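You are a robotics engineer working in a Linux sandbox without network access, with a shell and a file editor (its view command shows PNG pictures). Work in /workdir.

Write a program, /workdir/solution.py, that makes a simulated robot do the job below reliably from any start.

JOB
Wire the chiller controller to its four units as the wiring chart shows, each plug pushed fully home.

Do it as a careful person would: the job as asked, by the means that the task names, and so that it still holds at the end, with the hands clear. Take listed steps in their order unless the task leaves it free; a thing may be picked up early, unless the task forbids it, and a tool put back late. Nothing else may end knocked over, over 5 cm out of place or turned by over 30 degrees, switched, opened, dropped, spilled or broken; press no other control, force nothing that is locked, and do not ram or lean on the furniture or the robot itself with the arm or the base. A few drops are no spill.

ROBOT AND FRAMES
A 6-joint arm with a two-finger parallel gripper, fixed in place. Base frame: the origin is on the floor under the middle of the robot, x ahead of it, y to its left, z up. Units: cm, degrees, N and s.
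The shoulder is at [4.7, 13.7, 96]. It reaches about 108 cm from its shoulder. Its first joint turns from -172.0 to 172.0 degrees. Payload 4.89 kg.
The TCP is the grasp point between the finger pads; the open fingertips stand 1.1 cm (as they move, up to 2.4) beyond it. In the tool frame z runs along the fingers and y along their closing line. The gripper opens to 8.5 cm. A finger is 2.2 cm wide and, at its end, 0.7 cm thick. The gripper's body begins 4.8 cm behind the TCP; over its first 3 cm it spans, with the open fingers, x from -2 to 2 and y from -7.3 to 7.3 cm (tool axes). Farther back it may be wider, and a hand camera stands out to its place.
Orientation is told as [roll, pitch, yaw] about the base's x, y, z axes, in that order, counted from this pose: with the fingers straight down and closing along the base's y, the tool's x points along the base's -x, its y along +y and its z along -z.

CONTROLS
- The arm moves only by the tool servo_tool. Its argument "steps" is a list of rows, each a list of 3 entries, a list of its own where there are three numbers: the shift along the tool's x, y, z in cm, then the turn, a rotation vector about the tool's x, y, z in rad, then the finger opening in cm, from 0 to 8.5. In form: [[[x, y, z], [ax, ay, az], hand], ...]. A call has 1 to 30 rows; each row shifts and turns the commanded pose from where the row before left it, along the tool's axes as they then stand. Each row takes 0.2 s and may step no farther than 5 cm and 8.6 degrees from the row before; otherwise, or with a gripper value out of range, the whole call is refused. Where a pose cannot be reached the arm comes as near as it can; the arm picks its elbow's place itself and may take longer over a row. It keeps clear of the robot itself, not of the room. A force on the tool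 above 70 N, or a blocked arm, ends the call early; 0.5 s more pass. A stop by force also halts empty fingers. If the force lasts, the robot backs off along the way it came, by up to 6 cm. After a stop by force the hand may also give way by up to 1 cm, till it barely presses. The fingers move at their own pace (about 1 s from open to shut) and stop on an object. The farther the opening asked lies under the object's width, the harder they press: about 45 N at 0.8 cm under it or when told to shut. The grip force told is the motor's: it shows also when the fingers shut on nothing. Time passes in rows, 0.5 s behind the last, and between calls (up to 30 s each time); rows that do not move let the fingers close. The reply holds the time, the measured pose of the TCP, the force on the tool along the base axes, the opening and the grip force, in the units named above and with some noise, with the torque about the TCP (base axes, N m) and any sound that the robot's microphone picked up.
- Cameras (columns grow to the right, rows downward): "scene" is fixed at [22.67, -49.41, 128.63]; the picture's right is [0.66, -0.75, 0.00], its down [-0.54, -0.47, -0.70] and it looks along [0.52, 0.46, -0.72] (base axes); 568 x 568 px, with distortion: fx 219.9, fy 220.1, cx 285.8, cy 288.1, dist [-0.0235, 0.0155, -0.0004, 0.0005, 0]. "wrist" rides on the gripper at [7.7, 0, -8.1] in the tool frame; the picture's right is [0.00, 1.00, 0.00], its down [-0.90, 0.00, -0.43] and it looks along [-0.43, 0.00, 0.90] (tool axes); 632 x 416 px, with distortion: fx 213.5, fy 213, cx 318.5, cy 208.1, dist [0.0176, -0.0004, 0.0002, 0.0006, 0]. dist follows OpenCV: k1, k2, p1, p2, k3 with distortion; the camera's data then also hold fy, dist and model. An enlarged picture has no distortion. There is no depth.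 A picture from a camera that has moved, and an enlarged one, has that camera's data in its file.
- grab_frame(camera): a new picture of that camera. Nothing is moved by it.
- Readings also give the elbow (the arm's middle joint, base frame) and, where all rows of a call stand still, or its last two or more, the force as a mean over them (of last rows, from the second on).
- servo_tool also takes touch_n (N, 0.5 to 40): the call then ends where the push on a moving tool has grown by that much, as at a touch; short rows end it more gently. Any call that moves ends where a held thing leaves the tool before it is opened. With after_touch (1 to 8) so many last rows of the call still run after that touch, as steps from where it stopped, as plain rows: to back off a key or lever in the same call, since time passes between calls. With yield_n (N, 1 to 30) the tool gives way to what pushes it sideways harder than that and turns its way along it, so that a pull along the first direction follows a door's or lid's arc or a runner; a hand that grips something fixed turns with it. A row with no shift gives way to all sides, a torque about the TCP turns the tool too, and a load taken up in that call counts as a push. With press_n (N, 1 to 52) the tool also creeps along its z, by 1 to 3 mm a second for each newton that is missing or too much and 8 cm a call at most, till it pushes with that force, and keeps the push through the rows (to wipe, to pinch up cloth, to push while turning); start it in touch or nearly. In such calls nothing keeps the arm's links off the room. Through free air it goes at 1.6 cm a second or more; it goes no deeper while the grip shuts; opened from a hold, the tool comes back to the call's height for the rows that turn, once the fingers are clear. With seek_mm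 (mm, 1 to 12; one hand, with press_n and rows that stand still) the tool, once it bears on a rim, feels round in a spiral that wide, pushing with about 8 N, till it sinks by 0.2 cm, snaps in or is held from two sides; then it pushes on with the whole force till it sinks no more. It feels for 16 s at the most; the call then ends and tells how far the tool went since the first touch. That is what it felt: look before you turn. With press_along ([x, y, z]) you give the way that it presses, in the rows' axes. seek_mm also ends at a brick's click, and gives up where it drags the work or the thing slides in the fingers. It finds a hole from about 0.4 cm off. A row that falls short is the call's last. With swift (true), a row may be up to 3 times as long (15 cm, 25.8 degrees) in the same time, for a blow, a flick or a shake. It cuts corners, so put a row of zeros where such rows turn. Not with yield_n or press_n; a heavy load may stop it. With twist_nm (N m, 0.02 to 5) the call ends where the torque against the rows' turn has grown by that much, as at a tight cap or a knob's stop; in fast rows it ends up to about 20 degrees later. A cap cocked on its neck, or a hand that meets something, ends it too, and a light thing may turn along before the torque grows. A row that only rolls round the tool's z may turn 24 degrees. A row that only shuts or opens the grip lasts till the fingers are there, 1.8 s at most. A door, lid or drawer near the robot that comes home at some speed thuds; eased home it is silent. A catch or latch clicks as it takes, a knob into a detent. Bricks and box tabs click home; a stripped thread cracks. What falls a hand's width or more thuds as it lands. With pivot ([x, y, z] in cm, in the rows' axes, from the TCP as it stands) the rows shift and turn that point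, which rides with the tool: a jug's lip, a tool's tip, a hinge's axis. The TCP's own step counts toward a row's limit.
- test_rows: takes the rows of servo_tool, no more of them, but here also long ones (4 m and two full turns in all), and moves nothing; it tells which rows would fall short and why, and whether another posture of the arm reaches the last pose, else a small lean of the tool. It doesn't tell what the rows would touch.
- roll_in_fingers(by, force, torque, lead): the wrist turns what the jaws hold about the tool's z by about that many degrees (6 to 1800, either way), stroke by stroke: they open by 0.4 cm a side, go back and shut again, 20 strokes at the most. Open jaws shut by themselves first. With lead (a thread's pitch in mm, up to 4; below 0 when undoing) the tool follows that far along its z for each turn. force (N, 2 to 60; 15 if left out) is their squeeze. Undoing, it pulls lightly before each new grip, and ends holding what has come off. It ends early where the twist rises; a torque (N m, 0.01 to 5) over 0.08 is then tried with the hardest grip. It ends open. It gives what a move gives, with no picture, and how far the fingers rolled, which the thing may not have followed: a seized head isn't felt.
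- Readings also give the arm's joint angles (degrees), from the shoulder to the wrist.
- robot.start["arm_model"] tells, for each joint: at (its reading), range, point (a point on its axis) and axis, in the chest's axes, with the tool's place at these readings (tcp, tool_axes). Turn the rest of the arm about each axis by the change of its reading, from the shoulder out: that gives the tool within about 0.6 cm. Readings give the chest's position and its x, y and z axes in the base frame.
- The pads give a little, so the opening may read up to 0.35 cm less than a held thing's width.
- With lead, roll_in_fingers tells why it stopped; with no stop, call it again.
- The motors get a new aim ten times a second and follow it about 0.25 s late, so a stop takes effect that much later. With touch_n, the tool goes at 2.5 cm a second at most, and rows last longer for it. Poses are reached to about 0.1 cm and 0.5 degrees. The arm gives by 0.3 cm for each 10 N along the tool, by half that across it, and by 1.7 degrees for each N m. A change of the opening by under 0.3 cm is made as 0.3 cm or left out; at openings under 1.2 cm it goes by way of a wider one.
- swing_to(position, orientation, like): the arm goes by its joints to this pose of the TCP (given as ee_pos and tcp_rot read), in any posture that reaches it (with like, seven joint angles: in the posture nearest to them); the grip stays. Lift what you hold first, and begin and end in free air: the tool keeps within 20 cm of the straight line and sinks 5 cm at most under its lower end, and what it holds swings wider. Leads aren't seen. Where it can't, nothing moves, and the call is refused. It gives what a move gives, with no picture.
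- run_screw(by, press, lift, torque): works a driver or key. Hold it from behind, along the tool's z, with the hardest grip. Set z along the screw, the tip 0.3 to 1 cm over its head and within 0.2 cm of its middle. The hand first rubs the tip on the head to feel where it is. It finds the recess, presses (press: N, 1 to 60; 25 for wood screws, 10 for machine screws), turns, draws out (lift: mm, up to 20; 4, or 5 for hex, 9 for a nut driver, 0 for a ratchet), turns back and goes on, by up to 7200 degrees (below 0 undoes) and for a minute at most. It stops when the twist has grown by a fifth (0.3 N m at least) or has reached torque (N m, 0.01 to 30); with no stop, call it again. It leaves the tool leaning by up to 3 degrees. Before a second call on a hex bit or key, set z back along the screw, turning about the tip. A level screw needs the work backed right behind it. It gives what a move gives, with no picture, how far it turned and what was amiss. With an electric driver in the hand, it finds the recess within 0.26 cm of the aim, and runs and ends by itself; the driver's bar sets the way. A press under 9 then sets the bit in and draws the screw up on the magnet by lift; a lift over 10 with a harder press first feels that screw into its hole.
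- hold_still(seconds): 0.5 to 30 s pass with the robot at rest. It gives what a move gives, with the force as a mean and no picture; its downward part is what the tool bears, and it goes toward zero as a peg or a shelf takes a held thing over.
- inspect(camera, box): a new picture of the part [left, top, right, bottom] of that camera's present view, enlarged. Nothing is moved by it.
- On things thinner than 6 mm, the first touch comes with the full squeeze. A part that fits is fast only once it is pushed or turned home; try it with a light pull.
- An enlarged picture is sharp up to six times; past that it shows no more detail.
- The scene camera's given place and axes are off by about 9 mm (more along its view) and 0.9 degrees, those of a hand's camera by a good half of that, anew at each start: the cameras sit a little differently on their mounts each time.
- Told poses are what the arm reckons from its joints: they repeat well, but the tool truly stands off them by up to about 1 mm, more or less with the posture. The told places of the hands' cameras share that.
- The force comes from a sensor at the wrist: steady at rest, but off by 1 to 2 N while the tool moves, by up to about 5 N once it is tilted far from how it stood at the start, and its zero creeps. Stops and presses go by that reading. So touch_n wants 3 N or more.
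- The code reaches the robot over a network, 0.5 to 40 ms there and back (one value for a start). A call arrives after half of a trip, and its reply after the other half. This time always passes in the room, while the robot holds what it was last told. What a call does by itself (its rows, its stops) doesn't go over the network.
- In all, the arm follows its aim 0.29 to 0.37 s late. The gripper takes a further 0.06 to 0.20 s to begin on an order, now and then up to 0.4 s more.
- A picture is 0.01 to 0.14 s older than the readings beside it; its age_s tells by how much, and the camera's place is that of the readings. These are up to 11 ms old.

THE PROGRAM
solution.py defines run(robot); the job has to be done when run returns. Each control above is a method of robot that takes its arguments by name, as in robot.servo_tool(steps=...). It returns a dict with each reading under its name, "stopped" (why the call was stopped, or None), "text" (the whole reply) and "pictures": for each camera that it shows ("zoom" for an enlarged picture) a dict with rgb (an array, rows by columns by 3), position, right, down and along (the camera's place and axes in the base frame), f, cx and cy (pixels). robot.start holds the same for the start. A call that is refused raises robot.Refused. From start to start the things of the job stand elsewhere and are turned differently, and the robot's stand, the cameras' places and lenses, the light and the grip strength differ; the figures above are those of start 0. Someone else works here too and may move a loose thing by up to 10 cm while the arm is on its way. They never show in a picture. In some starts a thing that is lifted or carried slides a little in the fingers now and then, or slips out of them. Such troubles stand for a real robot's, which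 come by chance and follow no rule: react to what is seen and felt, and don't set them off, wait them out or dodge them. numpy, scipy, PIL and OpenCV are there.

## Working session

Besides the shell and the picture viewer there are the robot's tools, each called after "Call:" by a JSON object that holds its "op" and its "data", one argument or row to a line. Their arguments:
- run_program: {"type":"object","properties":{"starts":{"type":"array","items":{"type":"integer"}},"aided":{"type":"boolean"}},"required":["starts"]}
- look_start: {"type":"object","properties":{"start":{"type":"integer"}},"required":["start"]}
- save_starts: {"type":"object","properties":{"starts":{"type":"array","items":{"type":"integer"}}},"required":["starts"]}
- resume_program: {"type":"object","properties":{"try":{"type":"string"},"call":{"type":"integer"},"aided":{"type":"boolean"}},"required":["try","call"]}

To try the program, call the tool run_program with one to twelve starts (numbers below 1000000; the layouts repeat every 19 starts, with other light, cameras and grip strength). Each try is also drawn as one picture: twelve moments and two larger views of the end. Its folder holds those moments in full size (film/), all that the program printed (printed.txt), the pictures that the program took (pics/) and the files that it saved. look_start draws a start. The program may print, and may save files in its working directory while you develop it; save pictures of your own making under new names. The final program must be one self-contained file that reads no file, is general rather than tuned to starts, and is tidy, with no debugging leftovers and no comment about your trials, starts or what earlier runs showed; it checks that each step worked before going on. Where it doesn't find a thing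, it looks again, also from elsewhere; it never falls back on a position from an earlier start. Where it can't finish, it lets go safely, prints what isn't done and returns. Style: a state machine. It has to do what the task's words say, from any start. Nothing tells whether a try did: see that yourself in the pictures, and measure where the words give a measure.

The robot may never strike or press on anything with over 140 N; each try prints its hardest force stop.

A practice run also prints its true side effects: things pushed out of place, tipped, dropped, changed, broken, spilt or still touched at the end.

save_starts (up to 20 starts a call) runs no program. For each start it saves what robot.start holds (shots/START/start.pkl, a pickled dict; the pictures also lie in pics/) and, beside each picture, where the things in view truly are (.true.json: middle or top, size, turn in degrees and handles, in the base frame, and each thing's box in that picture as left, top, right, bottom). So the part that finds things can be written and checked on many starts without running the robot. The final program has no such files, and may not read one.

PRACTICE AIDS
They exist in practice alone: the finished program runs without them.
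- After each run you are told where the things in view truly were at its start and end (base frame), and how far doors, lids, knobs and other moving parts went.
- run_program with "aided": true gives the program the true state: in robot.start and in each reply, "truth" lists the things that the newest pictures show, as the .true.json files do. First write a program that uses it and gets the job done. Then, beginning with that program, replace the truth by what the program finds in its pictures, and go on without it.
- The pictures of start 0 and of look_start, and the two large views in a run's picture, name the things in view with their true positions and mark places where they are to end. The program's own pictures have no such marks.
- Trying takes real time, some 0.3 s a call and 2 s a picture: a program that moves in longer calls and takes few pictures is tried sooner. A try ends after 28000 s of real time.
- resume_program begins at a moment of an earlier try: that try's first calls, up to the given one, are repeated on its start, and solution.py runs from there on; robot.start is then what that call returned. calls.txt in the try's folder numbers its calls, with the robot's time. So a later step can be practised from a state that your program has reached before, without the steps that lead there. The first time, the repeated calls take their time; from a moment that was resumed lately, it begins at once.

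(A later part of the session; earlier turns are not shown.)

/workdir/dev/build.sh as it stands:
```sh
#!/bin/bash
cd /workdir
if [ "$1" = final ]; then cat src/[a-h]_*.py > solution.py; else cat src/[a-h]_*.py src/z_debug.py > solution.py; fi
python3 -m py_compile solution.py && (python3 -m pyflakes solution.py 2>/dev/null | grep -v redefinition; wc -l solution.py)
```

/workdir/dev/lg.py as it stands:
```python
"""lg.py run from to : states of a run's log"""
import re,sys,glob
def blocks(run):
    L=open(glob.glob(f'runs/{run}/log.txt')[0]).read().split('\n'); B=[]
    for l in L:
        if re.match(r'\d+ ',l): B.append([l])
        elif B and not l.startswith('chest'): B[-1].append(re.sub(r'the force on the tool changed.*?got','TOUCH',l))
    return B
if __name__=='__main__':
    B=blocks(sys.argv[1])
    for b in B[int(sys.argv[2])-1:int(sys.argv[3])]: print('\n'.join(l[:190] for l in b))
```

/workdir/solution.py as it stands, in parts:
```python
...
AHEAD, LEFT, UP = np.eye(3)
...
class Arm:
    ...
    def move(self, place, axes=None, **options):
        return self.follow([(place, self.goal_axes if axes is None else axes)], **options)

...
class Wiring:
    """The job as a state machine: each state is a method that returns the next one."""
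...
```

Call:
{"op": "run_program", "data": {
  "starts": [171,190,182,176,186,177,174,184],
  "aided": true
}}

```text
start 171: the program ran to its end; ended at 1109 s after 463 calls; force stops 0; side effects: none; picture: runs/030_start171/film.png
truly, at the start (base frame, cm): red lead middle [27.8, -38.6, 74.3]; red plug middle [40.5, -42.1, 74.8], turned -119.0 degrees; red plug middle [37.6, -47.4, 74.8], turned -119.0 degrees; blue lead middle [41.8, -26.9, 74.3]; blue plug middle [54.0, -31.5, 74.8], turned -124.0 degrees; blue plug middle [50.7, -36.5, 74.8], turned -124.0 degrees; yellow lead middle [65.1, -4.3, 74.3]; yellow plug middle [73.7, -14.1, 74.8], turned -152.0 degrees; yellow plug middle [68.4, -17.0, 74.8], turned -152.0 degrees; green lead middle [54.2, -14.8, 74.3]; green plug middle [63.9, -23.6, 74.8], turned -145.0 degrees; green plug middle [58.9, -27.0, 74.8], turned -145.0 degrees
truly, at the end (base frame, cm): red lead middle [56.2, -21.4, 75.1]; red plug middle [72.8, -20.5, 77.0], turned -135.0 degrees; red plug middle [55.4, -37.9, 77.0], turned -135.0 degrees; blue lead middle [63.8, -14.6, 75.5]; blue plug middle [81.3, -12.0, 77.0], turned -135.0 degrees; blue plug middle [61.6, -31.7, 77.0], turned -135.0 degrees; yellow lead middle [48.0, -29.4, 76.3]; yellow plug middle [47.4, -45.9, 77.0], turned 45.0 degrees; yellow plug middle [64.7, -28.6, 77.0], turned 170.0 degrees; green lead middle [41.5, -37.9, 75.9]; green plug middle [38.9, -54.4, 77.0], turned 138.0 degrees; green plug middle [58.5, -34.8, 77.0], turned -135.0 degrees; wiring chart middle [78.3, -48.7, 87.3], turned -132.0 degrees; cracked impeller middle [115.7, -6.8, 75.4], turned -135.0 degrees; scrap tray middle [105.4, 15.5, 75.5], turned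 -135.0 degrees
CHECK -0.01/0.7 -0.00/1.0 0.01/1.0 0.02/1.0 0.01/1.0 -0.04/0.7 0.01/1.0 0.01/1.0
PUSH 18 22 13 15 11 13 17 22
SUMMARY filled 8 {} short [] cpu 29

start 190: the program ran to its end; ended at 1106 s after 468 calls; force stops 0; side effects: none; picture: runs/030_start190/film.png
truly, at the start (base frame, cm): red lead middle [27.8, -38.6, 74.3]; red plug middle [40.5, -42.1, 74.8], turned -119.0 degrees; red plug middle [37.6, -47.4, 74.8], turned -119.0 degrees; blue lead middle [41.8, -26.9, 74.3]; blue plug middle [54.0, -31.5, 74.8], turned -124.0 degrees; blue plug middle [50.7, -36.5, 74.8], turned -124.0 degrees; yellow lead middle [65.1, -4.3, 74.3]; yellow plug middle [73.7, -14.1, 74.8], turned -152.0 degrees; yellow plug middle [68.4, -17.0, 74.8], turned -152.0 degrees; green lead middle [54.2, -14.8, 74.3]; green plug middle [63.9, -23.6, 74.8], turned -145.0 degrees; green plug middle [58.9, -27.0, 74.8], turned -145.0 degrees
truly, at the end (base frame, cm): red lead middle [56.2, -21.4, 75.1]; red plug middle [72.8, -20.5, 77.0], turned -134.0 degrees; red plug middle [55.4, -37.9, 77.0], turned -135.0 degrees; blue lead middle [63.8, -14.5, 75.5]; blue plug middle [81.3, -12.0, 77.0], turned -135.0 degrees; blue plug middle [61.6, -31.6, 77.0], turned -135.0 degrees; yellow lead middle [48.1, -29.3, 76.2]; yellow plug middle [47.4, -45.9, 77.0], turned 45.0 degrees; yellow plug middle [64.7, -28.6, 77.0], turned 122.0 degrees; green lead middle [41.4, -37.9, 75.9]; green plug middle [38.9, -54.4, 77.0], turned -163.0 degrees; green plug middle [58.5, -34.8, 77.0], turned -134.0 degrees; wiring chart middle [78.3, -48.7, 87.3], turned -132.0 degrees; cracked impeller middle [115.7, -6.8, 75.4], turned -135.0 degrees; scrap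 tray middle [105.4, 15.5, 75.5], turned -135.0 degrees
CHECK 0.01/1.0 -0.02/1.0 0.00/1.0 0.00/1.0 -0.00/1.0 -0.00/0.7 0.00/1.0 -0.01/1.0
PUSH 15 16 16 20 17 23 22 13
SUMMARY filled 8 {} short [] cpu 30

start 182: the program ran to its end; ended at 1048 s after 446 calls; force stops 0; side effects: none; picture: runs/030_start182/film.png
truly, at the start (base frame, cm): red lead middle [41.2, -31.4, 74.3]; red plug middle [52.5, -38.1, 74.8], turned -134.0 degrees; red plug middle [48.3, -42.4, 74.8], turned -134.0 degrees; blue lead middle [56.5, -11.2, 74.3]; blue plug middle [63.8, -22.1, 74.8], turned -160.0 degrees; blue plug middle [58.2, -24.2, 74.8], turned -160.0 degrees; yellow lead middle [68.6, 3.6, 74.3]; yellow plug middle [80.7, -1.5, 74.8], turned -126.0 degrees; yellow plug middle [77.2, -6.3, 74.8], turned -126.0 degrees; green lead middle [66.1, -6.4, 74.3]; green plug middle [74.9, -16.1, 74.8], turned -151.0 degrees; green plug middle [69.7, -19.0, 74.8], turned -151.0 degrees
truly, at the end (base frame, cm): red lead middle [65.0, -14.2, 76.1]; red plug middle [62.5, -30.8, 77.0], turned -135.0 degrees; red plug middle [79.9, -13.4, 77.0], turned 6.0 degrees; blue lead middle [70.4, -8.5, 76.2]; blue plug middle [68.7, -24.6, 77.0], turned -128.0 degrees; blue plug middle [88.4, -5.0, 77.0], turned 45.0 degrees; yellow lead middle [55.1, -22.3, 75.6]; yellow plug middle [71.8, -21.5, 77.0], turned -135.0 degrees; yellow plug middle [54.4, -38.9, 77.0], turned -135.0 degrees; green lead middle [48.5, -30.8, 76.0]; green plug middle [45.9, -47.4, 77.0], turned -99.0 degrees; green plug middle [65.6, -27.7, 77.0], turned -134.0 degrees; wiring chart middle [93.1, -38.7, 87.3], turned -134.0 degrees; cracked impeller middle [122.8, 0.3, 75.4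], turned -135.0 degrees; scrap tray middle [112.5, 22.5, 75.5], turned -135.0 degrees
CHECK 0.03/1.0 -0.00/1.0 -0.04/1.0 -0.01/1.0 -0.03/0.8 -0.01/1.0 -0.02/0.7 -0.04/1.0
PUSH 20 12 25 17 24 15 19 10
SUMMARY filled 8 {} short [] cpu 28

start 176: the program ran to its end; ended at 1057 s after 445 calls; force stops 0; side effects: none; picture: runs/030_start176/film.png
truly, at the start (base frame, cm): red lead middle [29.2, -44.0, 74.3]; red plug middle [38.7, -53.1, 74.8], turned -147.0 degrees; red plug middle [33.6, -56.3, 74.8], turned -147.0 degrees; blue lead middle [36.0, -34.6, 74.3]; blue plug middle [48.8, -37.3, 74.8], turned -115.0 degrees; blue plug middle [46.3, -42.7, 74.8], turned -115.0 degrees; yellow lead middle [64.3, -17.8, 74.3]; yellow plug middle [77.4, -18.5, 74.8], turned -106.0 degrees; yellow plug middle [75.7, -24.3, 74.8], turned -106.0 degrees; green lead middle [52.4, -20.5, 74.3]; green plug middle [64.3, -25.8, 74.8], turned -127.0 degrees; green plug middle [60.7, -30.5, 74.8], turned -127.0 degrees
truly, at the end (base frame, cm): red lead middle [57.0, -28.5, 76.0]; red plug middle [55.4, -44.9, 77.0], turned -136.0 degrees; red plug middle [72.8, -27.6, 77.0], turned 25.0 degrees; blue lead middle [63.9, -21.5, 75.4]; blue plug middle [81.3, -19.1, 77.0], turned -135.0 degrees; blue plug middle [61.6, -38.7, 77.0], turned -135.0 degrees; yellow lead middle [48.2, -36.4, 75.3]; yellow plug middle [64.7, -35.6, 77.0], turned -135.0 degrees; yellow plug middle [47.4, -53.0, 77.0], turned -135.0 degrees; green lead middle [41.5, -44.8, 76.1]; green plug middle [38.9, -61.5, 77.0], turned -107.0 degrees; green plug middle [58.5, -41.8, 77.0], turned -134.0 degrees; cracked impeller middle [115.7, -13.8, 75.4], turned -135.0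 degrees; scrap tray middle [105.4, 8.4, 75.5], turned -135.0 degrees
CHECK 0.03/0.8 0.05/1.0 0.02/1.0 0.01/1.0 0.02/1.0 -0.01/1.0 0.04/0.7 0.07/1.0
PUSH 24 21 22 24 22 22 13 17
SUMMARY filled 8 {} short [] cpu 28

start 186: the program ran to its end; ended at 1488 s after 568 calls; force stops 0; side effects: none; picture: runs/030_start186/film.png
truly, at the start (base frame, cm): red lead middle [38.3, -43.3, 74.3]; red plug middle [45.4, -54.3, 74.8], turned -161.0 degrees; red plug middle [39.7, -56.3, 74.8], turned -161.0 degrees; blue lead middle [44.0, -35.2, 74.4]; blue plug middle [55.0, -41.7, 74.9], turned -135.0 degrees; blue plug middle [51.2, -46.3, 74.8], turned -134.0 degrees; yellow lead middle [71.9, -5.2, 74.3]; yellow plug middle [79.5, -15.8, 74.8], turned -157.0 degrees; yellow plug middle [74.0, -18.1, 74.8], turned -157.0 degrees; green lead middle [52.4, -32.3, 74.5]; green plug middle [65.3, -35.4, 74.8], turned -117.0 degrees; green plug middle [62.2, -40.6, 74.8], turned -118.0 degrees
truly, at the end (base frame, cm): red lead middle [60.4, -32.1, 75.7]; red plug middle [58.9, -48.5, 76.9], turned -135.0 degrees; blue lead middle [67.6, -24.9, 75.2]; blue plug middle [84.8, -22.6, 77.0], turned -134.0 degrees; blue plug middle [65.2, -42.3, 77.0], turned -136.0 degrees; yellow lead middle [51.7, -39.9, 75.6]; yellow plug middle [68.3, -39.2, 77.0], turned -135.0 degrees; yellow plug middle [50.9, -56.6, 77.0], turned -135.0 degrees; green lead middle [45.5, -47.7, 76.0]; green plug middle [42.4, -65.0, 77.0], turned -126.0 degrees; green plug middle [62.0, -45.4, 77.0], turned 45.0 degrees; wiring chart middle [81.5, -59.5, 87.3], turned -132.0 degrees
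CHECK -0.03/1.0 -0.03/0.9 -0.06/1.0 -0.03/1.0 -0.05/1.0 -0.03/1.0 -0.01/1.0 -0.04/0.9
PUSH 10 18 20 21 27 20 12 25
SUMMARY filled 8 {"the plugs can't be laid clear": 3, "a plug can't be gripped": 1} short [] cpu 40

start 177: the program ran to its end; ended at 1046 s after 440 calls; force stops 0; side effects: none; picture: runs/030_start177/film.png
truly, at the start (base frame, cm): red lead middle [33.7, -53.1, 74.3]; red plug middle [43.0, -62.4, 74.8], turned -148.0 degrees; red plug middle [37.9, -65.5, 74.8], turned -148.0 degrees; blue lead middle [46.3, -44.6, 74.3]; blue plug middle [57.3, -51.7, 74.8], turned -136.0 degrees; blue plug middle [53.0, -55.9, 74.8], turned -136.0 degrees; yellow lead middle [64.2, -22.1, 74.5]; yellow plug middle [77.1, -23.7, 74.8], turned -111.0 degrees; yellow plug middle [75.3, -29.4, 74.9], turned -113.0 degrees; green lead middle [69.4, -25.0, 74.3]; green plug middle [74.4, -37.1, 74.8], turned -172.0 degrees; green plug middle [68.4, -37.9, 74.8], turned -170.0 degrees
truly, at the end (base frame, cm): red lead middle [65.5, -35.5, 76.0]; red plug middle [62.5, -52.0, 77.0], turned -137.0 degrees; blue lead middle [70.5, -29.1, 76.8]; blue plug middle [68.7, -45.8, 77.0], turned -135.0 degrees; yellow lead middle [57.0, -45.1, 76.1]; yellow plug middle [54.4, -60.1, 77.0], turned -135.0 degrees; yellow plug middle [71.8, -42.7, 77.0], turned -135.0 degrees; green lead middle [48.5, -51.9, 76.1]; green plug middle [45.9, -68.6, 77.0], turned -18.0 degrees; green plug middle [65.6, -48.9, 77.0], turned -135.0 degrees; wiring chart middle [81.1, -71.2, 87.3], turned -135.0 degrees
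CHECK 0.03/1.0 0.01/0.7 0.01/1.0 0.02/1.0 0.01/1.0 0.01/1.0 0.04/1.0 0.00/1.0
PUSH 21 16 14 11 25 20 12 20
SUMMARY filled 8 {} short [] cpu 28

start 174: the program ran to its end; ended at 1103 s after 464 calls; force stops 0; side effects: none; picture: runs/030_start174/film.png
truly, at the start (base frame, cm): red lead middle [38.2, -45.8, 74.3]; red plug middle [51.3, -46.6, 74.8], turned -107.0 degrees; red plug middle [49.5, -52.3, 74.8], turned -107.0 degrees; blue lead middle [66.0, -21.4, 74.6]; blue plug middle [74.5, -31.8, 74.9], turned -149.0 degrees; blue plug middle [68.7, -33.8, 74.8], turned -150.0 degrees; yellow lead middle [74.8, -7.8, 74.3]; yellow plug middle [87.3, -11.6, 74.8], turned -120.0 degrees; yellow plug middle [84.3, -16.8, 74.8], turned -120.0 degrees; green lead middle [68.9, -19.7, 74.4]; green plug middle [81.5, -22.9, 74.8], turned -122.0 degrees; green plug middle [78.9, -28.0, 74.8], turned -118.0 degrees
truly, at the end (base frame, cm): red lead middle [73.7, -24.9, 75.7]; red plug middle [90.5, -24.0, 77.0], turned -135.0 degrees; red plug middle [73.1, -41.4, 77.0], turned -135.0 degrees; blue lead middle [82.4, -18.1, 76.1]; blue plug middle [79.3, -35.2, 77.0], turned -136.0 degrees; blue plug middle [99.0, -15.5, 77.0], turned 80.0 degrees; yellow lead middle [66.0, -33.4, 75.8]; yellow plug middle [65.0, -49.5, 77.0], turned 121.0 degrees; yellow plug middle [82.4, -32.1, 77.0], turned -134.0 degrees; green lead middle [59.5, -40.9, 76.5]; green plug middle [76.2, -38.3, 77.0], turned 45.0 degrees; wiring chart middle [95.4, -52.8, 87.3], turned -138.0 degrees
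CHECK 0.05/0.7 0.06/1.0 0.02/1.0 0.02/1.0 0.02/1.0 0.01/1.0 0.01/1.0 0.03/1.0
PUSH 14 18 12 26 21 12 11 11
SUMMARY filled 8 {"the plugs can't be laid clear": 1} short [] cpu 32

start 184: the program ran to its end; ended at 1133 s after 471 calls; force stops 0; side effects: none; picture: runs/030_start184/film.png
truly, at the start (base frame, cm): red lead middle [53.5, -32.6, 74.3]; red plug middle [62.3, -42.3, 74.8], turned -151.0 degrees; red plug middle [57.0, -45.2, 74.8], turned -151.0 degrees; blue lead middle [61.1, -21.4, 74.3]; blue plug middle [73.6, -25.3, 74.8], turned -121.0 degrees; blue plug middle [70.6, -30.5, 74.8], turned -121.0 degrees; yellow lead middle [77.1, -1.4, 74.4]; yellow plug middle [88.0, -6.9, 74.8], turned -128.0 degrees; yellow plug middle [85.8, -12.0, 74.8], turned -132.0 degrees; green lead middle [73.0, -3.3, 74.4]; green plug middle [80.2, -14.6, 74.8], turned -168.0 degrees; green plug middle [74.1, -16.0, 74.8], turned -152.0 degrees
truly, at the end (base frame, cm): red lead middle [75.3, -19.5, 76.0]; red plug middle [73.1, -34.3, 77.0], turned -109.0 degrees; red plug middle [90.5, -17.0, 77.0], turned -134.0 degrees; blue lead middle [81.7, -10.9, 75.4]; blue plug middle [99.0, -8.5, 77.0], turned -135.0 degrees; blue plug middle [79.3, -28.1, 77.0], turned -135.0 degrees; yellow lead middle [66.0, -27.4, 76.1]; yellow plug middle [65.0, -42.4, 77.0], turned 135.0 degrees; yellow plug middle [82.4, -25.0, 77.0], turned -134.0 degrees; green lead middle [60.5, -33.1, 75.8]; green plug middle [76.2, -31.2, 77.0], turned 2.0 degrees; wiring chart middle [97.0, -44.6, 87.3], turned -128.0 degrees
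CHECK 0.02/1.0 0.03/0.7 0.04/0.7 0.01/0.8 0.03/1.0 0.02/1.0 0.07/1.0 0.04/1.0
PUSH 26 24 12 17 15 17 19 18
SUMMARY filled 8 {"the plugs can't be laid clear": 1} short [] cpu 32
```

```bash
cd /workdir; python3 dev/cyc.py -o $(cd runs; ls -d 030_*); grep -c thud runs/030_*/log.txt; python3 dev/cyc.py 030_start186
```

```text
== 030_start171 13 cycles
   61 g(-7.6,-23.3|-46,1)>S-30 w1.68 aim[0.64 [0.12, 0.12, -0.08] [-0.3, 0.8, -0.4]]
== 030_start174 13 cycles
   13 g(-7.1,11.5|-98,-0)>aside{-25,9 -29,-14 -7,-22} g10/20/0.08/2.9 PINCH
   71 g(-7.6,-21.1|2,0)>S-2{-7,-26 -23,-10 -2,-2} aim[0.75 [0.06, -0.13, -0.05] [-0.3, -3.8, 0.1]]
   82 g(-8.4,-21.4|-46,1)>S-30 w1.67 aim[0.71 [0.05, -0.14, -0.09] [-0.3, -3.2, 0.2]]
== 030_start176 12 cycles
== 030_start177 12 cycles
   42 b(-5.4,-16.1|-1,0)>S2{-11,23 -24,4 -2,2} aim[0.93 [0.02, -0.05, -0.07] [-0.1, -4.3, 0.2]]
   84 g(-14.3,28.6|52,1)>S-2{-7,-26 -23,-10 -2,-2} aim[0.61 [0.01, -0.09, -0.03] [-0.0, -3.1, -0.1]]
   95 g(-8.1,-23.3|-47,1)>S-30 w1.72 aim[0.63 [0.06, -0.07, -0.08] [-0.0, -0.4, -0.3]]
== 030_start182 12 cycles
   74 g(-8.3,-23.4|-48,1)>S-30 w1.68 aim[0.73 [0.14, 0.07, -0.05] [-0.4, 0.4, -0.2]]
== 030_start184 13 cycles
   32 g(-13.6,6.5|-110,1)>aside{-18,-19 -29,-39 -6,-39} g10/0/0.08/2.2 PINCH
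   50 g(-13.0,-33.9|-32,0)>S-2{-7,-13 -24,2 -2,-2} g20/0/0.55/3.2 z1.12/p1/c0.94 w1.8
== 030_start186 17 cycles
   13 g(-5.5,10.1|-77,1)>aside{-7,-31 -29,-39 -18,-19} g10/0/0.08/2.2 PINCH !a plug can't be gripped
   18 g(-5.2,9.7|-81,0)>aside{-7,-31 -29,-39 -18,-19} g10/38/0.08/3.5 PINCH PULL_OUT
   24 g(-5.3,9.6|-79,0)>aside{-7,-31 -29,-39 -18,-19} g10/38/0.08/3.5 PINCH
   130 g(-7.5,-24.7|2,0)>S-30 w1.68 aim[0.73 [0.17, -0.09, -0.08] [-0.3, 0.6, -0.0]]
== 030_start190 13 cycles
   29 r(-7.4,-26.0|16,0)>S-7{-7,4 -24,-11 -2,-7} aim[0.83 [-0.05, -0.07, 0.01] [-0.1, -4.7, -0.2]]
   92 b(-8.8,31.7|-6,0)>S2{-7,26 -23,10 -2,2} aim[0.82 [-0.0, -0.09, -0.04] [-0.3, -3.8, 0.1]]
runs/030_start171/log.txt:0
runs/030_start174/log.txt:0
runs/030_start176/log.txt:0
runs/030_start177/log.txt:0
runs/030_start182/log.txt:0
runs/030_start184/log.txt:0
runs/030_start186/log.txt:0
runs/030_start190/log.txt:0
== 030_start186 17 cycles
   5 b(-8.7,-10.5|1,0)>aside{-7,38 -29,46 -6,50}
   13 g(-5.5,10.1|-77,1)>aside{-7,-31 -29,-39 -18,-19} g10/0/0.08/2.2 PINCH !a plug can't be gripped
   18 g(-5.2,9.7|-81,0)>aside{-7,-31 -29,-39 -18,-19} g10/38/0.08/3.5 PINCH PULL_OUT
   24 g(-5.3,9.6|-79,0)>aside{-7,-31 -29,-39 -18,-19} g10/38/0.08/3.5 PINCH
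   32 y(-10.1,31.0|-22,0)>aside{-21,-3 -29,18 -11,33}
   40 b(-7.2,49.5|24,-1)>S2{-7,31 -21,14 -2,2}
   51 b(-7.1,30.3|48,0)>S30
   61 g(-6.5,-31.9|10,0)>aside{-6,50 -29,46 -7,38} w1.68
   69 y(-11.6,33.1|40,0)>aside{-14,34 -29,16 -7,24}
   77 r(-7.1,-20.4|-26,0)>S-7{-7,16 -24,-1 -2,-7}
   88 r(-8.4,12.4|43,0)>S18 w1.73
   98 y(-7.6,24.0|17,0)>S7{-7,-12 -24,3 -2,7}
   109 y(-7.7,-8.2|-22,0)>S-18 g20/0/0.2/2.5
   119 g(-7.7,37.4|-37,-0)>S-2{-7,-26 -23,-10 -2,-2}
   130 g(-7.5,-24.7|2,0)>S-30 w1.68 aim[0.73 [0.17, -0.09, -0.08] [-0.3, 0.6, -0.0]]
   140 g(-7.4,-24.7|3,1)>aside
```

```bash
cd /workdir && cat src/b_view.py src/d_equipment.py src/e_chart.py src/f_plugs.py
```

```text
class View:
    """A picture with its camera, corrected for the mount's error and set in a frame."""

    def __init__(self, picture, origin=np.zeros(3), frame=np.eye(3), mount=np.zeros(6), white=np.ones(3)):
        told = np.column_stack([picture[key] for key in ("right", "down", "along")])
        told = frame.T @ Rotation.from_matrix(told).as_matrix()
        self.picture = picture
        self.eye = frame.T @ (picture["position"] - origin) + told @ mount[:3]
        self.axes = told @ Rotation.from_rotvec(mount[3:]).as_matrix()
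        self.focal = np.array([picture["f"], picture.get("fy", picture["f"])])
        self.centre = np.array([picture["cx"], picture["cy"]])
        self.dist = np.array(picture.get("dist", np.zeros(5)), float)
        self.white = white

    @cached_property
    def rgb(self):
        return (self.picture["rgb"] / self.white).astype(np.float32)

    @cached_property
    def grey(self):
        return self.rgb.mean(axis=2)

    def project(self, points):
        local = (np.asarray(points) - self.eye) @ self.axes
        depth = np.maximum(local[..., 2], 1e-3)
        x, y = np.clip(local[..., 0] / depth, -2.5, 2.5), np.clip(local[..., 1] / depth, -2.5, 2.5)
        k1, k2, p1, p2, _ = self.dist
        r = x * x + y * y
        gain = 1 + k1 * r + k2 * r * r
        bent = (x * gain + 2 * p1 * x * y + p2 * (r + 2 * x * x),
                y * gain + 2 * p2 * x * y + p1 * (r + 2 * y * y))
        return np.stack(bent, axis=-1) * self.focal + self.centre

    def meet(self, pixels, axis, level):
        """Where the pixels' rays meet the plane on which the given coordinate equals level."""
        flat = (np.reshape(pixels, (-1, 1, 2)) - self.centre) / self.focal
        flat = cv2.undistortPoints(flat, np.eye(3), self.dist).reshape(-1, 2)
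        rays = np.column_stack([flat, np.ones(len(flat))]) @ self.axes.T
        runs = (level - self.eye[axis]) / rays[:, axis]
        return self.eye + rays * np.where(runs > 0, runs, 1e4)[:, None]

    def sample(self, image, points, outside=0.0):
        return sampled(image, self.project(points), outside)

    def shows(self, point, margin=12):
        pixel = self.project(point)
        return bool(np.all(pixel > margin) and np.all(pixel < PICTURE_SIZE - margin))

    def colour_masks(self, least, slack=0):
        """For each lead's colour, where it shows with at least that saturation; slack widens the hues."""
        hue, saturation, value = cv2.split(cv2.cvtColor(cv2.GaussianBlur(self.rgb, (0, 0), 0.6), cv2.COLOR_RGB2HSV))
        hue = (hue + 30) % 360 - 30
        vivid = (saturation > least) & (saturation * value > 22)
        return {colour: (vivid & (hue > low - slack) & (hue < high + slack)).astype(np.float32)
                for colour, (low, high) in HUE_BANDS.items()}

    @cached_property
    def masks(self):
        return self.colour_masks(0.36)

    @cached_property
    def vividness(self):
        """For each colour, a picture of how strongly it shows."""
        masks = self.colour_masks(0.3)
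        anything, chroma = sum(masks.values()), np.ptp(self.rgb, axis=2)
        return {colour: cv2.GaussianBlur(chroma * cv2.dilate(mask, disc(5)) * (anything == mask), (0, 0), 0.8)
                for colour, mask in masks.items()}


def sampled(image, pixels, outside=0.0):
    pixels = pixels.astype(np.float32)
    return cv2.remap(image, pixels[..., 0], pixels[..., 1], cv2.INTER_LINEAR, borderValue=outside)


def plane_grid(middle, across, down, half_width, half_height, step):
    """Points of a plane, laid out like the pixels of a picture."""
    columns, rows = (np.arange(-round(half / step), round(half / step) + 1) * step
                     for half in (half_width, half_height))
    return middle + columns[None, :, None] * across + rows[:, None, None] * down


def white_of(picture):
    """The colour that grey things have in this camera."""
    pixels = picture["rgb"].reshape(-1, 3).astype(float)
    top = pixels.max(axis=1)
    greys = pixels[(np.ptp(pixels, axis=1) < 0.25 * top) & (top > 50) & (top < 245)]
    return np.median(greys / greys.mean(axis=1, keepdims=True), axis=0) if len(greys) else np.ones(3)


def bearing_of_leads(view):
    """The direction from the robot in which things of the leads' colours lie."""
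    angles = []
    for mask in view.masks.values():
        thin = mask - cv2.morphologyEx(mask, cv2.MORPH_OPEN, disc(9))
        pixels = np.argwhere(thin > 0)[:, ::-1].astype(float)
        if len(pixels):
            points = view.meet(pixels, 2, ROUGH_BENCH_HEIGHT)
            distance = np.hypot(points[:, 0], points[:, 1])
            angles += [[bearing(point) for point in points[(distance > 35) & (distance < REACH)]]]
    medians = [np.median(group) for group in angles if len(group) > 5]
    return float(np.median(medians)) if medians else None


def dark_boxes(view):
    """Guesses (middle of the port row, yaw) for dark things of the controller's size."""
    step = 0.4
    level = ROUGH_BENCH_HEIGHT + CONTROLLER_SIZE[2] / 2
    grid = plane_grid(np.array([0.0, 0.0, level]), AHEAD, LEFT, REACH, REACH, step)
    grey = view.sample(view.grey[:FINGER_ROW], grid, outside=np.nan)
    guesses = []
    for share in (0.55, 0.7, 0.42):
        dark = cv2.morphologyEx((grey < share * np.nanmedian(grey)).astype(np.uint8), cv2.MORPH_CLOSE, disc(3))
        dark = cv2.morphologyEx(dark, cv2.MORPH_OPEN, disc(5 / step))
        for outline in cv2.findContours(dark, cv2.RETR_EXTERNAL, cv2.CHAIN_APPROX_SIMPLE)[0]:
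            (column, row), sides, angle = cv2.minAreaRect(outline)
            middle = grid[int(row), int(column)]
            yaw = angle if sides[0] < sides[1] else angle + 90
            yaw += 180 * (abs(wrapped(yaw - bearing(middle))) > 90)
            fits = 16 < max(sides) * step < 30 and 6 < min(sides) * step < 22 and np.hypot(*middle[:2]) > 40
            port_row = middle + turned(yaw) @ [-CONTROLLER_SIZE[0] / 2, 0, SOCKET_HEIGHT - CONTROLLER_SIZE[2] / 2]
            if fits and all(np.linalg.norm(port_row - other) > 6 for other, _ in guesses):
                guesses.append((port_row, wrapped(yaw)))
    return guesses


def socket_marks(view, middle, ringed, half_width, half_height, yaw=0.0, step=0.03):
    """(likeness, pixel) of what looks like a socket on the upright plane through middle, best first.

    A port is a bright ring on a dark face, a unit's socket a dark hole in a light one."""
    rim = round(0.55 / step)
    radius = np.hypot(*np.mgrid[-rim:rim + 1, -rim:rim + 1]) * step
    pattern = np.exp(-((radius - 0.37) / 0.06) ** 2) if ringed else 1 / (1 + np.exp((0.33 - radius) / 0.025))
    across = -turned(yaw)[:, 1]
    grid = plane_grid(middle, across, -UP, half_width + 0.55, half_height + 0.55, step)
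    face = view.sample(view.grey, grid)
    score = cv2.matchTemplate(face, pattern.astype(np.float32), cv2.TM_CCOEFF_NORMED)
    contrast = cv2.matchTemplate(face, (pattern - pattern.mean()).astype(np.float32), cv2.TM_CCORR)
    peaks = (score == cv2.dilate(score, disc(rim * 2))) & (score > 0.55) & (contrast > 8 * pattern.var() * pattern.size)
    marks = []
    for row, column in np.argwhere(peaks[1:-1, 1:-1]) + 1:
        down, right = ((a - c) / (2 * (a - 2 * b + c) - 1e-9)
                       for a, b, c in (score[row - 1:row + 2, column], score[row, column - 1:column + 2]))
        point = grid[row + rim, column + rim] + step * (right * across - down * UP)
        if view.shows(point, 6):
            marks.append((float(score[row, column]), view.project(point)))
    return sorted(marks, key=lambda mark: -mark[0])


def ports_about(middle, yaw):
    return middle + np.outer((1.5 - np.arange(4)) * PORT_PITCH, turned(yaw)[:, 1])


def find_port_row(view, middle, yaw):
    """The middle and yaw of four evenly spaced ports near a guess, or None."""
    marks = socket_marks(view, middle, True, 15.0, 7.0, yaw, step=0.05)[:14]
    best = None
    for four in itertools.combinations(sorted(marks, key=lambda mark: -mark[1][0]), 4):
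        pixels = np.array([pixel for _, pixel in four])
        gaps = np.diff(pixels, axis=0)
        length = np.linalg.norm(gaps.mean(axis=0))
        wanted = PORT_PITCH * view.focal[0] / np.linalg.norm(middle - view.eye)
        if np.abs(gaps - gaps.mean(axis=0)).max() > 0.15 * length or not 0.7 < length / wanted < 1.3:
            continue
        fit = least_squares(lambda x: (view.project(ports_about(x[:3], x[3])) - pixels).ravel(), [*middle, yaw])
        likeness = sum(score for score, _ in four)
        if np.abs(fit.fun).max() < 1.5 and (best is None or likeness > best[0]):
            best = likeness, fit.x[:3], fit.x[3]
    return best and best[1:]


def adjust(arm, sightings, sockets):
    """Fit the camera's mount and the sockets (ports first) to sightings (picture, socket, pixel)."""
    def misses(x):
        points = x[6:].reshape(-1, 3)
        seen = [View(picture, arm.origin, arm.frame, x[:6]).project(points[index]) - pixel
                for picture, index, pixel in sightings]
        steps = np.diff(points[:4], axis=0)
        return np.concatenate([np.ravel(seen) / 0.5, x[:3] / 0.6, x[3:6] / 0.015,
                               (steps - steps.mean(axis=0)).ravel() / 0.01, steps[:, 2] / 0.005,
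                               (np.linalg.norm(steps, axis=1) - PORT_PITCH) / 0.004,
                               (points[4:, 2] - points[0, 2]) / 0.05])

    fit = least_squares(misses, np.concatenate([arm.mount, np.ravel(sockets)]), loss="soft_l1", f_scale=2.0)
    typical_miss = 0.5 * np.median(np.abs(fit.fun[:2 * len(sightings)]))
    return fit.x[:6], fit.x[6:].reshape(-1, 3), typical_miss


def ink_of(patch, bright=False):
    """The print in a patch as values from 0 to 1, cut to its extent; None if there is none."""
    patch = patch if bright else -patch
    ground, full = np.percentile(patch, [30, 99])
    if full - ground < 25:
        return None
    ink = np.clip((patch - ground) / (full - ground), 0, 1)
    count, labels, boxes, _ = cv2.connectedComponentsWithStats((ink > 0.5).astype(np.uint8))
    inside = [label for label, (x, y, w, h, area) in enumerate(boxes)
              if label and area > 20 and min(x, y) > 0 and x + w < ink.shape[1] and y + h < ink.shape[0]]
    if not inside:
        return None
    kept = np.isin(labels, inside).astype(np.uint8)
    return cropped(ink * cv2.dilate(kept, disc(5)))


def cropped(ink):
    x, y, w, h = cv2.boundingRect((ink > 0.5).astype(np.uint8))
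    return ink[y:y + h, x:x + w]


def in_one_line(ink):
    """The lines of a label set one after the other, as the chart prints them."""
    printed = np.flatnonzero(ink.max(axis=1) > 0.5)
    words = []
    for rows in np.split(printed, np.flatnonzero(np.diff(printed) > 1) + 1):
        word = cropped(ink[rows[0]:rows[-1] + 1])
        width = max(1, round(40 * word.shape[1] / word.shape[0]))
        words += [cv2.resize(word, (width, 40)), np.zeros((40, 11), word.dtype)]
    return np.hstack(words[:-1])


def pair_up(wanted, offered, size):
    """For each wanted print the index of the offered one that reads the same, or None if in doubt."""
    def shape(ink):
        small = cv2.GaussianBlur(cv2.resize(ink, size, interpolation=cv2.INTER_AREA), (0, 0), 1.2).ravel()
        return (small - small.mean()) / (small.std() * np.sqrt(small.size) + 1e-9)

    if any(ink is None for ink in [*wanted, *offered]):
        return None
    likeness = np.array([[shape(a) @ shape(b) for b in offered] for a in wanted])
    rows, columns = linear_sum_assignment(-likeness)
    totals = sorted(likeness[rows, order].sum() for order in itertools.permutations(columns))
    return list(columns) if likeness[rows, columns].min() > 0.45 and totals[-1] - totals[-2] > 0.25 else None


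def print_over_socket(view, socket, is_port):
    """The number over a port or the name over a unit's socket."""
    middle, half_width, half_height = (2.1, 1.6, 1.45) if is_port else (2.65, 3.5, 2.0)
    face = view.sample(view.grey, plane_grid(socket + middle * UP, -LEFT, -UP, half_width, half_height, 0.03))
    ink = ink_of(face, bright=is_port)
    return ink if ink is None or is_port else in_one_line(ink)


def chart_rows(view):
    """(colour, port number's print, unit name's print) for each of the chart's rows, or None."""
    bars = []
    for colour, mask in view.masks.items():
        count, labels, boxes, _ = cv2.connectedComponentsWithStats(mask.astype(np.uint8))
        found = []
        for label in np.flatnonzero(boxes[1:, 2] > 60) + 1:
            pixels = np.argwhere(labels == label)[:, ::-1].astype(np.float32)
            middle = pixels.mean(axis=0)
            along = np.linalg.svd(pixels - middle, full_matrices=False)[2][0]
            along *= -np.sign(along[0])
            runs, offsets = (pixels - middle) @ along, (pixels - middle) @ [along[1], -along[0]]
            behind_the_row = view.meet(middle, 2, 0.0)[0, 0] > 0
            if behind_the_row and np.ptp(offsets) < 0.2 * np.ptp(runs):
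                found.append((np.ptp(runs), middle + np.outer([runs.min(), runs.max()], along)))
        if not found:
            return None
        bars.append((colour, max(found, key=lambda bar: bar[0])[1]))
    bars.sort(key=lambda bar: -bar[1][:, 1].mean())
    sheet = np.array([[(0.0, row), (1.0, row)] for row in range(len(bars))]).reshape(-1, 2)
    to_picture = cv2.findHomography(sheet, np.concatenate([ends for _, ends in bars]))[0]
    if to_picture is None:
        return None

    def field(left, right, top, bottom, columns):
        grid = np.dstack(np.meshgrid(np.linspace(left, right, columns), np.linspace(top, bottom, 70)))
        return sampled(view.grey, cv2.perspectiveTransform(grid, to_picture))

    return [(colour, ink_of(field(-0.235, -0.02, row - 0.58, row + 0.2, 70), bright=True),
             ink_of(field(1.015, 1.72, row - 0.54, row + 0.14, 320))) for row, (colour, _) in enumerate(bars)]


class Plug:
    """A plug's colour and pose: the middle of its body, and axes with x towards the pin."""

    def __init__(self, colour, place, axes):
        self.colour, self.place, self.axes = colour, np.array(place, float), axes

    @property
    def yaw(self):
        return bearing(self.axes[:, 0])

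    @property
    def pitch(self):
        return float(np.degrees(np.arcsin(self.axes[2, 0])))

    def at(self, points):
        return self.place + np.asarray(points) @ self.axes.T

    def is_near(self, other, distance):
        return self.colour == other.colour and np.linalg.norm(self.place - other.place) < distance

    def moved(self, place, axes):
        """This plug in the frame that the given pose is told in."""
        return Plug(self.colour, place + axes @ self.place, axes @ self.axes)

    def relative_to(self, place, axes):
        return self.moved(-axes.T @ place, axes.T)


def plug_surfaces(half):
    """Points on a plug's two convex parts: the rounded body of that half size and the cone behind it."""
    height, spin = np.linspace(-1, 1, 700), np.arange(700) * 2.39996
    ball = np.column_stack([np.sqrt(1 - height ** 2) * np.cos(spin), np.sqrt(1 - height ** 2) * np.sin(spin), height])
    body = np.where(ball < 0, -1, 1) * (half - BODY_ROUNDING) + BODY_ROUNDING * ball
    cone = [[-half[0] - back, radius * np.cos(angle), radius * np.sin(angle)]
            for back, radius in zip((0, CONE_LENGTH), CONE_RADII) for angle in np.radians(np.arange(0, 360, 12))]
    return body, np.array(cone)


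UPRIGHT_PLUG = plug_surfaces(BODY_HALF)
PLUG_ON_SIDE = plug_surfaces(BODY_HALF[[0, 2, 1]])


def plug_outline(view, plug, shape):
    """Points of the plug (in its own frame) that lie on its outline, and the picture's normals there."""
    clouds = [view.project(plug.at(surface)).astype(np.float32) for surface in shape]
    hulls = [cv2.convexHull(cloud, returnPoints=False).ravel() for cloud in clouds]
    points, normals = [], []
    for part, count in ((0, 72), (1, 24)):
        loop = np.append(hulls[part], hulls[part][0])
        pixels, surface = clouds[part][loop], shape[part][loop]
        sides = np.diff(pixels, axis=0)
        lengths = np.linalg.norm(sides, axis=1) + 1e-9
        run = np.concatenate([[0], np.cumsum(lengths)])
        for distance in (np.arange(count) + 0.5) * run[-1] / count:
            side = np.searchsorted(run, distance) - 1
            share = (distance - run[side]) / lengths[side]
            pixel = pixels[side] + share * sides[side]
            point = surface[side] + share * (surface[side + 1] - surface[side])
            covered = cv2.pointPolygonTest(clouds[1 - part][hulls[1 - part]], tuple(map(float, pixel)), True) > -2
            on_cable = point[0] < 0.02 - BODY_HALF[0] - CONE_LENGTH and abs(point[1]) < 0.24
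            if not covered and not on_cable:
                normal = np.array([sides[side][1], -sides[side][0]]) / lengths[side]
                points.append(point)
                normals.append(normal * np.sign(normal @ (pixel - pixels.mean(axis=0))))
    return np.array(points), np.array(normals)


def plug_edges(view, plug, shape, search):
    """Where the picture shows the plug's outline: (points, normals, pixels, pixels per cm, points tried)."""
    points, normals = plug_outline(view, plug, shape)
    scale = view.focal[0] / max((plug.place - view.eye) @ view.axes[:, 2], 1.0)
    if len(points) < 20:
        return np.zeros((0, 3)), np.zeros((0, 2)), np.zeros((0, 2)), scale, 20
    steps = np.arange(-search * scale - 2, search * scale + 2, 0.25)
    lines = view.project(plug.at(points))[:, None] + steps[None, :, None] * normals[:, None]
    profiles = sampled(view.vividness[plug.colour], lines)
    falls = profiles[:, :-8] - profiles[:, 8:]
    best = falls.argmax(axis=1)
    found = (falls.max(axis=1) > 5) & (best > 0) & (best < falls.shape[1] - 1)
    return points[found], normals[found], lines[np.arange(len(best)), best + 4][found], scale, len(points)


def fit_plug(views, guess, spread, searches=(0.45, 0.25, 0.12, 0.12), shape=UPRIGHT_PLUG):
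    """Fit a plug's outline to pictures: (plug, least share of the outline that one of them confirms).

    spread tells how far it may be from the guess, along and about its own axes."""
    spread = np.array(spread, float)

    def posed(x):
        return Plug(guess.colour, guess.at(x[:3]), guess.axes @ Rotation.from_rotvec(np.radians(x[3:])).as_matrix())

    def misses(x):
        return [((view.project(posed(x).at(points)) - pixels) * normals).sum(axis=1) / scale
                for view, (points, normals, pixels, scale, _) in zip(views, edges)]

    def costs(x):
        miss = np.concatenate(misses(x)) / (0.2 * search)
        return np.concatenate([np.sign(miss) * np.sqrt(np.log1p(miss ** 2)) * 0.2 * search / 0.04, x / spread])

    change = np.zeros(6)
    for search in searches:
        edges = [plug_edges(view, posed(change), shape, search) for view in views]
        if min(len(edge[0]) for edge in edges) < 12:
            return guess, 0.0
        change = least_squares(costs, change, x_scale=spread, max_nfev=20).x
    return posed(change), min(np.sum(np.abs(miss) < max(0.06, 1.0 / scale)) / tried
                              for miss, (*_, scale, tried) in zip(misses(change), edges))


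def fit_resting_plug(views, lying):
    """Like fit_plug, for a plug that the first picture shows so, but that may be propped up by cables."""
    sight = views[0].project(lying.place)
    guesses = [Plug(lying.colour, views[0].meet(sight, 2, height)[0], turned(lying.yaw, pitch))
               for height, pitch in ((0.85, 0), (1.4, -25), (1.6, 0), (2.4, -30), (2.4, 0), (3.2, 0), (4.2, 0))]
    return max((fit_plug(views, guess, RESTING_SPREAD) for guess in guesses), key=lambda fit: round(fit[1], 1))


PLUG_INSIDE = np.array([(x, y) for x in (-1.2, -0.6, 0, 0.6, 1.2) for y in (-0.55, 0, 0.55)]
                       + [(x, 0) for x in (-1.8, -2.1, -2.4, -2.7, -3.1, -3.5)] * 2)
PLUG_OUTSIDE = np.array([(x, y) for x in (-1, 0, 1) for y in (-1.4, 1.4)] + [(2.2, y) for y in (-0.5, 0, 0.5)] * 2
                        + [(x, y) for x in (-2.3, -3.0) for y in (-0.8, 0.8)])


def shows_plug(view, plug):
    top = plane_grid(plug.at([0, 0, BODY_HALF[2]]), plug.axes[:, 0], plug.axes[:, 1], 1.2, 0.5, 0.1)
    return view.sample(view.masks[plug.colour], top).mean() > 0.4


def loose_plugs(view, seated, blocks):
    """(merit, plug) for what may be a loose plug on the bench under the camera, best first."""
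    step = 0.1
    grid = plane_grid(np.array([-13.0, view.eye[1], BODY_HALF[2]]), AHEAD, LEFT, 23, 33, step)
    masks = {colour: mask.copy() for colour, mask in view.masks.items()}
    for plug in seated:
        corners = view.project(plug.at(UPRIGHT_PLUG[0] * 1.15)).astype(np.int32)
        cv2.fillConvexPoly(masks[plug.colour], cv2.convexHull(corners), 0.0)
    free = grid[..., 1] < LAYING_AREA[1][1] + 5
    for middle, _, half in blocks:
        free &= np.any(np.abs(grid - middle) > half, axis=2)
    maps = {colour: view.sample(mask, grid) * free for colour, mask in masks.items()}
    shifts = np.array(list(itertools.product(np.arange(-6, 7, 2.0), repeat=2)))
    yaws = np.arange(0, 360, 10.0)
    turns = np.array([turned(yaw)[:2, :2] for yaw in yaws])
    found = []
    for colour, own in maps.items():
        covered = np.maximum(own, 0.6 * np.minimum(sum(maps.values()) - own, 1))
        density = cv2.GaussianBlur(own, (0, 0), 0.55 / step)
        for seed in np.argwhere((density > 0.42) & (density == cv2.dilate(density, disc(1.4 / step)))):
            def mean_over(image, pattern):
                pixels = seed[::-1] + shifts[:, None, None] + np.einsum("aij,pj->api", turns, pattern / step)
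                return sampled(image, pixels.reshape(-1, len(pattern), 2)).mean(axis=1)

            score = mean_over(covered, PLUG_INSIDE) - mean_over(own, PLUG_OUTSIDE)
            shift, turn = divmod(int(score.argmax()), len(yaws))
            guess = Plug(colour, grid[tuple(seed)] + step * np.append(shifts[shift], 0), turned(yaws[turn]))
            plug, confirmed = fit_plug([view], guess, LYING_SPREAD, (0.5, 0.25))
            found.append((confirmed * min(2 * score.max(), 1), plug))
    return distinct(found)


def distinct(found):
    """Of sightings (merit, plug) of the same plug, the best one each; best first."""
    kept = []
    for merit, plug in sorted(found, key=lambda item: -item[0]):
        if not any(other.is_near(plug, 1.45) for _, other in kept):
            kept.append((merit, plug))
    return kept
```

```bash
cd /workdir && cat > dev/inject_e.py <<'E'


_lay = Wiring.lay_down
ONCE = [2]
def lay_down(self):
    if not ONCE[0]: return _lay(self)
    ONCE[0] -= 1
    arm = self.arm
    arm.move(arm.goal + 4 * UP, step=1.0)
    arm.move = lambda *a, **k: False
    try:
        nxt = _lay(self)
    finally:
        del arm.move
    print('INJECT blocked put-down ->', nxt.__name__, 'held', self.held is not None)
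    return nxt
Wiring.lay_down = lay_down
E
dev/build.sh && cat dev/inject_e.py >> solution.py
```

```text
1724 solution.py
```

Call:
{"op": "run_program", "data": {
  "starts": [209,213],
  "aided": true
}}

```text
start 209: the program ran to its end; ended at 1169 s after 479 calls; force stops 0; side effects: none; picture: runs/031_start209/film.png
truly, at the start (base frame, cm): red lead middle [27.8, -38.6, 74.3]; red plug middle [40.5, -42.1, 74.8], turned -119.0 degrees; red plug middle [37.6, -47.4, 74.8], turned -119.0 degrees; blue lead middle [41.8, -26.9, 74.3]; blue plug middle [54.0, -31.5, 74.8], turned -124.0 degrees; blue plug middle [50.7, -36.5, 74.8], turned -124.0 degrees; yellow lead middle [65.1, -4.3, 74.3]; yellow plug middle [73.7, -14.1, 74.8], turned -152.0 degrees; yellow plug middle [68.4, -17.0, 74.8], turned -152.0 degrees; green lead middle [54.2, -14.8, 74.3]; green plug middle [63.9, -23.6, 74.8], turned -145.0 degrees; green plug middle [58.9, -27.0, 74.8], turned -145.0 degrees; wiring chart middle [78.3, -48.7, 87.3], turned -132.0 degrees
truly, at the end (base frame, cm): red lead middle [57.7, -22.9, 75.7]; red plug middle [55.4, -37.9, 77.0], turned -136.0 degrees; red plug middle [72.8, -20.5, 77.0], turned -135.0 degrees; blue lead middle [63.9, -14.5, 75.8]; blue plug middle [61.6, -31.7, 77.0], turned 45.0 degrees; blue plug middle [81.3, -12.0, 77.0], turned 45.0 degrees; yellow lead middle [48.5, -30.1, 76.2]; yellow plug middle [47.4, -45.9, 77.0], turned -165.0 degrees; yellow plug middle [64.7, -28.6, 77.0], turned -134.0 degrees; green lead middle [41.5, -38.0, 75.5]; green plug middle [38.9, -54.4, 77.0], turned -129.0 degrees; green plug middle [58.5, -34.8, 77.0], turned -134.0 degrees; wiring chart middle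 [78.3, -48.7, 87.3], turned -132.0 degrees; cracked impeller middle [115.7, -6.8, 75.4], turned -135.0 degrees; scrap tray middle [105.4, 15.5, 75.5], turned -135.0 degrees
INJECT blocked put-down -> give_up_plug held True
INJECT blocked put-down -> give_up_plug held True
CHECK 0.04/0.7 0.02/1.0 -0.05/1.0 -0.02/1.0 0.00/1.0 -0.02/1.0 0.03/1.0 0.01/1.0
PUSH 12 21 20 23 16 25 24 13
SUMMARY filled 8 {"the plugs can't be put down": 2} short [] cpu 32

start 213: the program ran to its end; ended at 1343 s after 538 calls; force stops 0; side effects: none; picture: runs/031_start213/film.png
truly, at the start (base frame, cm): red lead middle [42.7, -27.2, 74.3]; red plug middle [49.0, -38.7, 74.8], turned -164.0 degrees; red plug middle [43.2, -40.3, 74.8], turned -164.0 degrees; blue lead middle [54.5, -24.2, 74.3]; blue plug middle [66.7, -29.0, 74.8], turned -125.0 degrees; blue plug middle [63.3, -33.9, 74.8], turned -125.0 degrees; yellow lead middle [65.0, -0.2, 74.3]; yellow plug middle [77.6, -3.6, 74.8], turned -118.0 degrees; yellow plug middle [74.8, -8.9, 74.8], turned -118.0 degrees; green lead middle [69.2, -11.4, 74.3]; green plug middle [79.9, -19.5, 74.8], turned -149.0 degrees; green plug middle [74.7, -22.7, 74.8], turned -149.0 degrees
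truly, at the end (base frame, cm): red lead middle [66.8, -17.6, 75.1]; red plug middle [83.4, -17.0, 77.0], turned -134.0 degrees; red plug middle [66.0, -34.3, 76.9], turned -136.0 degrees; blue lead middle [75.4, -10.9, 76.4]; blue plug middle [72.2, -28.1, 77.0], turned -136.0 degrees; blue plug middle [91.9, -8.5, 77.0], turned 108.0 degrees; yellow lead middle [58.8, -25.7, 75.8]; yellow plug middle [75.3, -25.0, 77.0], turned -135.0 degrees; yellow plug middle [58.0, -42.4, 77.0], turned -135.0 degrees; green lead middle [52.1, -34.4, 75.6]; green plug middle [49.5, -50.9, 77.0], turned 127.0 degrees; green plug middle [69.1, -31.2, 77.0], turned -134.0 degrees; wiring chart middle [87.1, -46.9, 87.3], turned -143.0 degrees; cracked impeller middle [126.3, -3.2, 75.4], turned -135.0 degrees; scrap tray middle [116.0, 19.0, 75.5], turned -135.0 degrees
INJECT blocked put-down -> give_up_plug held True
INJECT blocked put-down -> give_up_plug held True
CHECK 0.07/0.9 0.07/1.0 -0.06/0.9 0.03/1.0 0.02/1.0 0.03/1.0 0.05/1.0 0.06/1.0
PUSH 14 15 10 18 11 20 14 20
SUMMARY filled 8 {"the plugs can't be put down": 2, "the fingers don't get to a plug": 1, "the plugs can't be laid clear": 1} short [] cpu 38
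```

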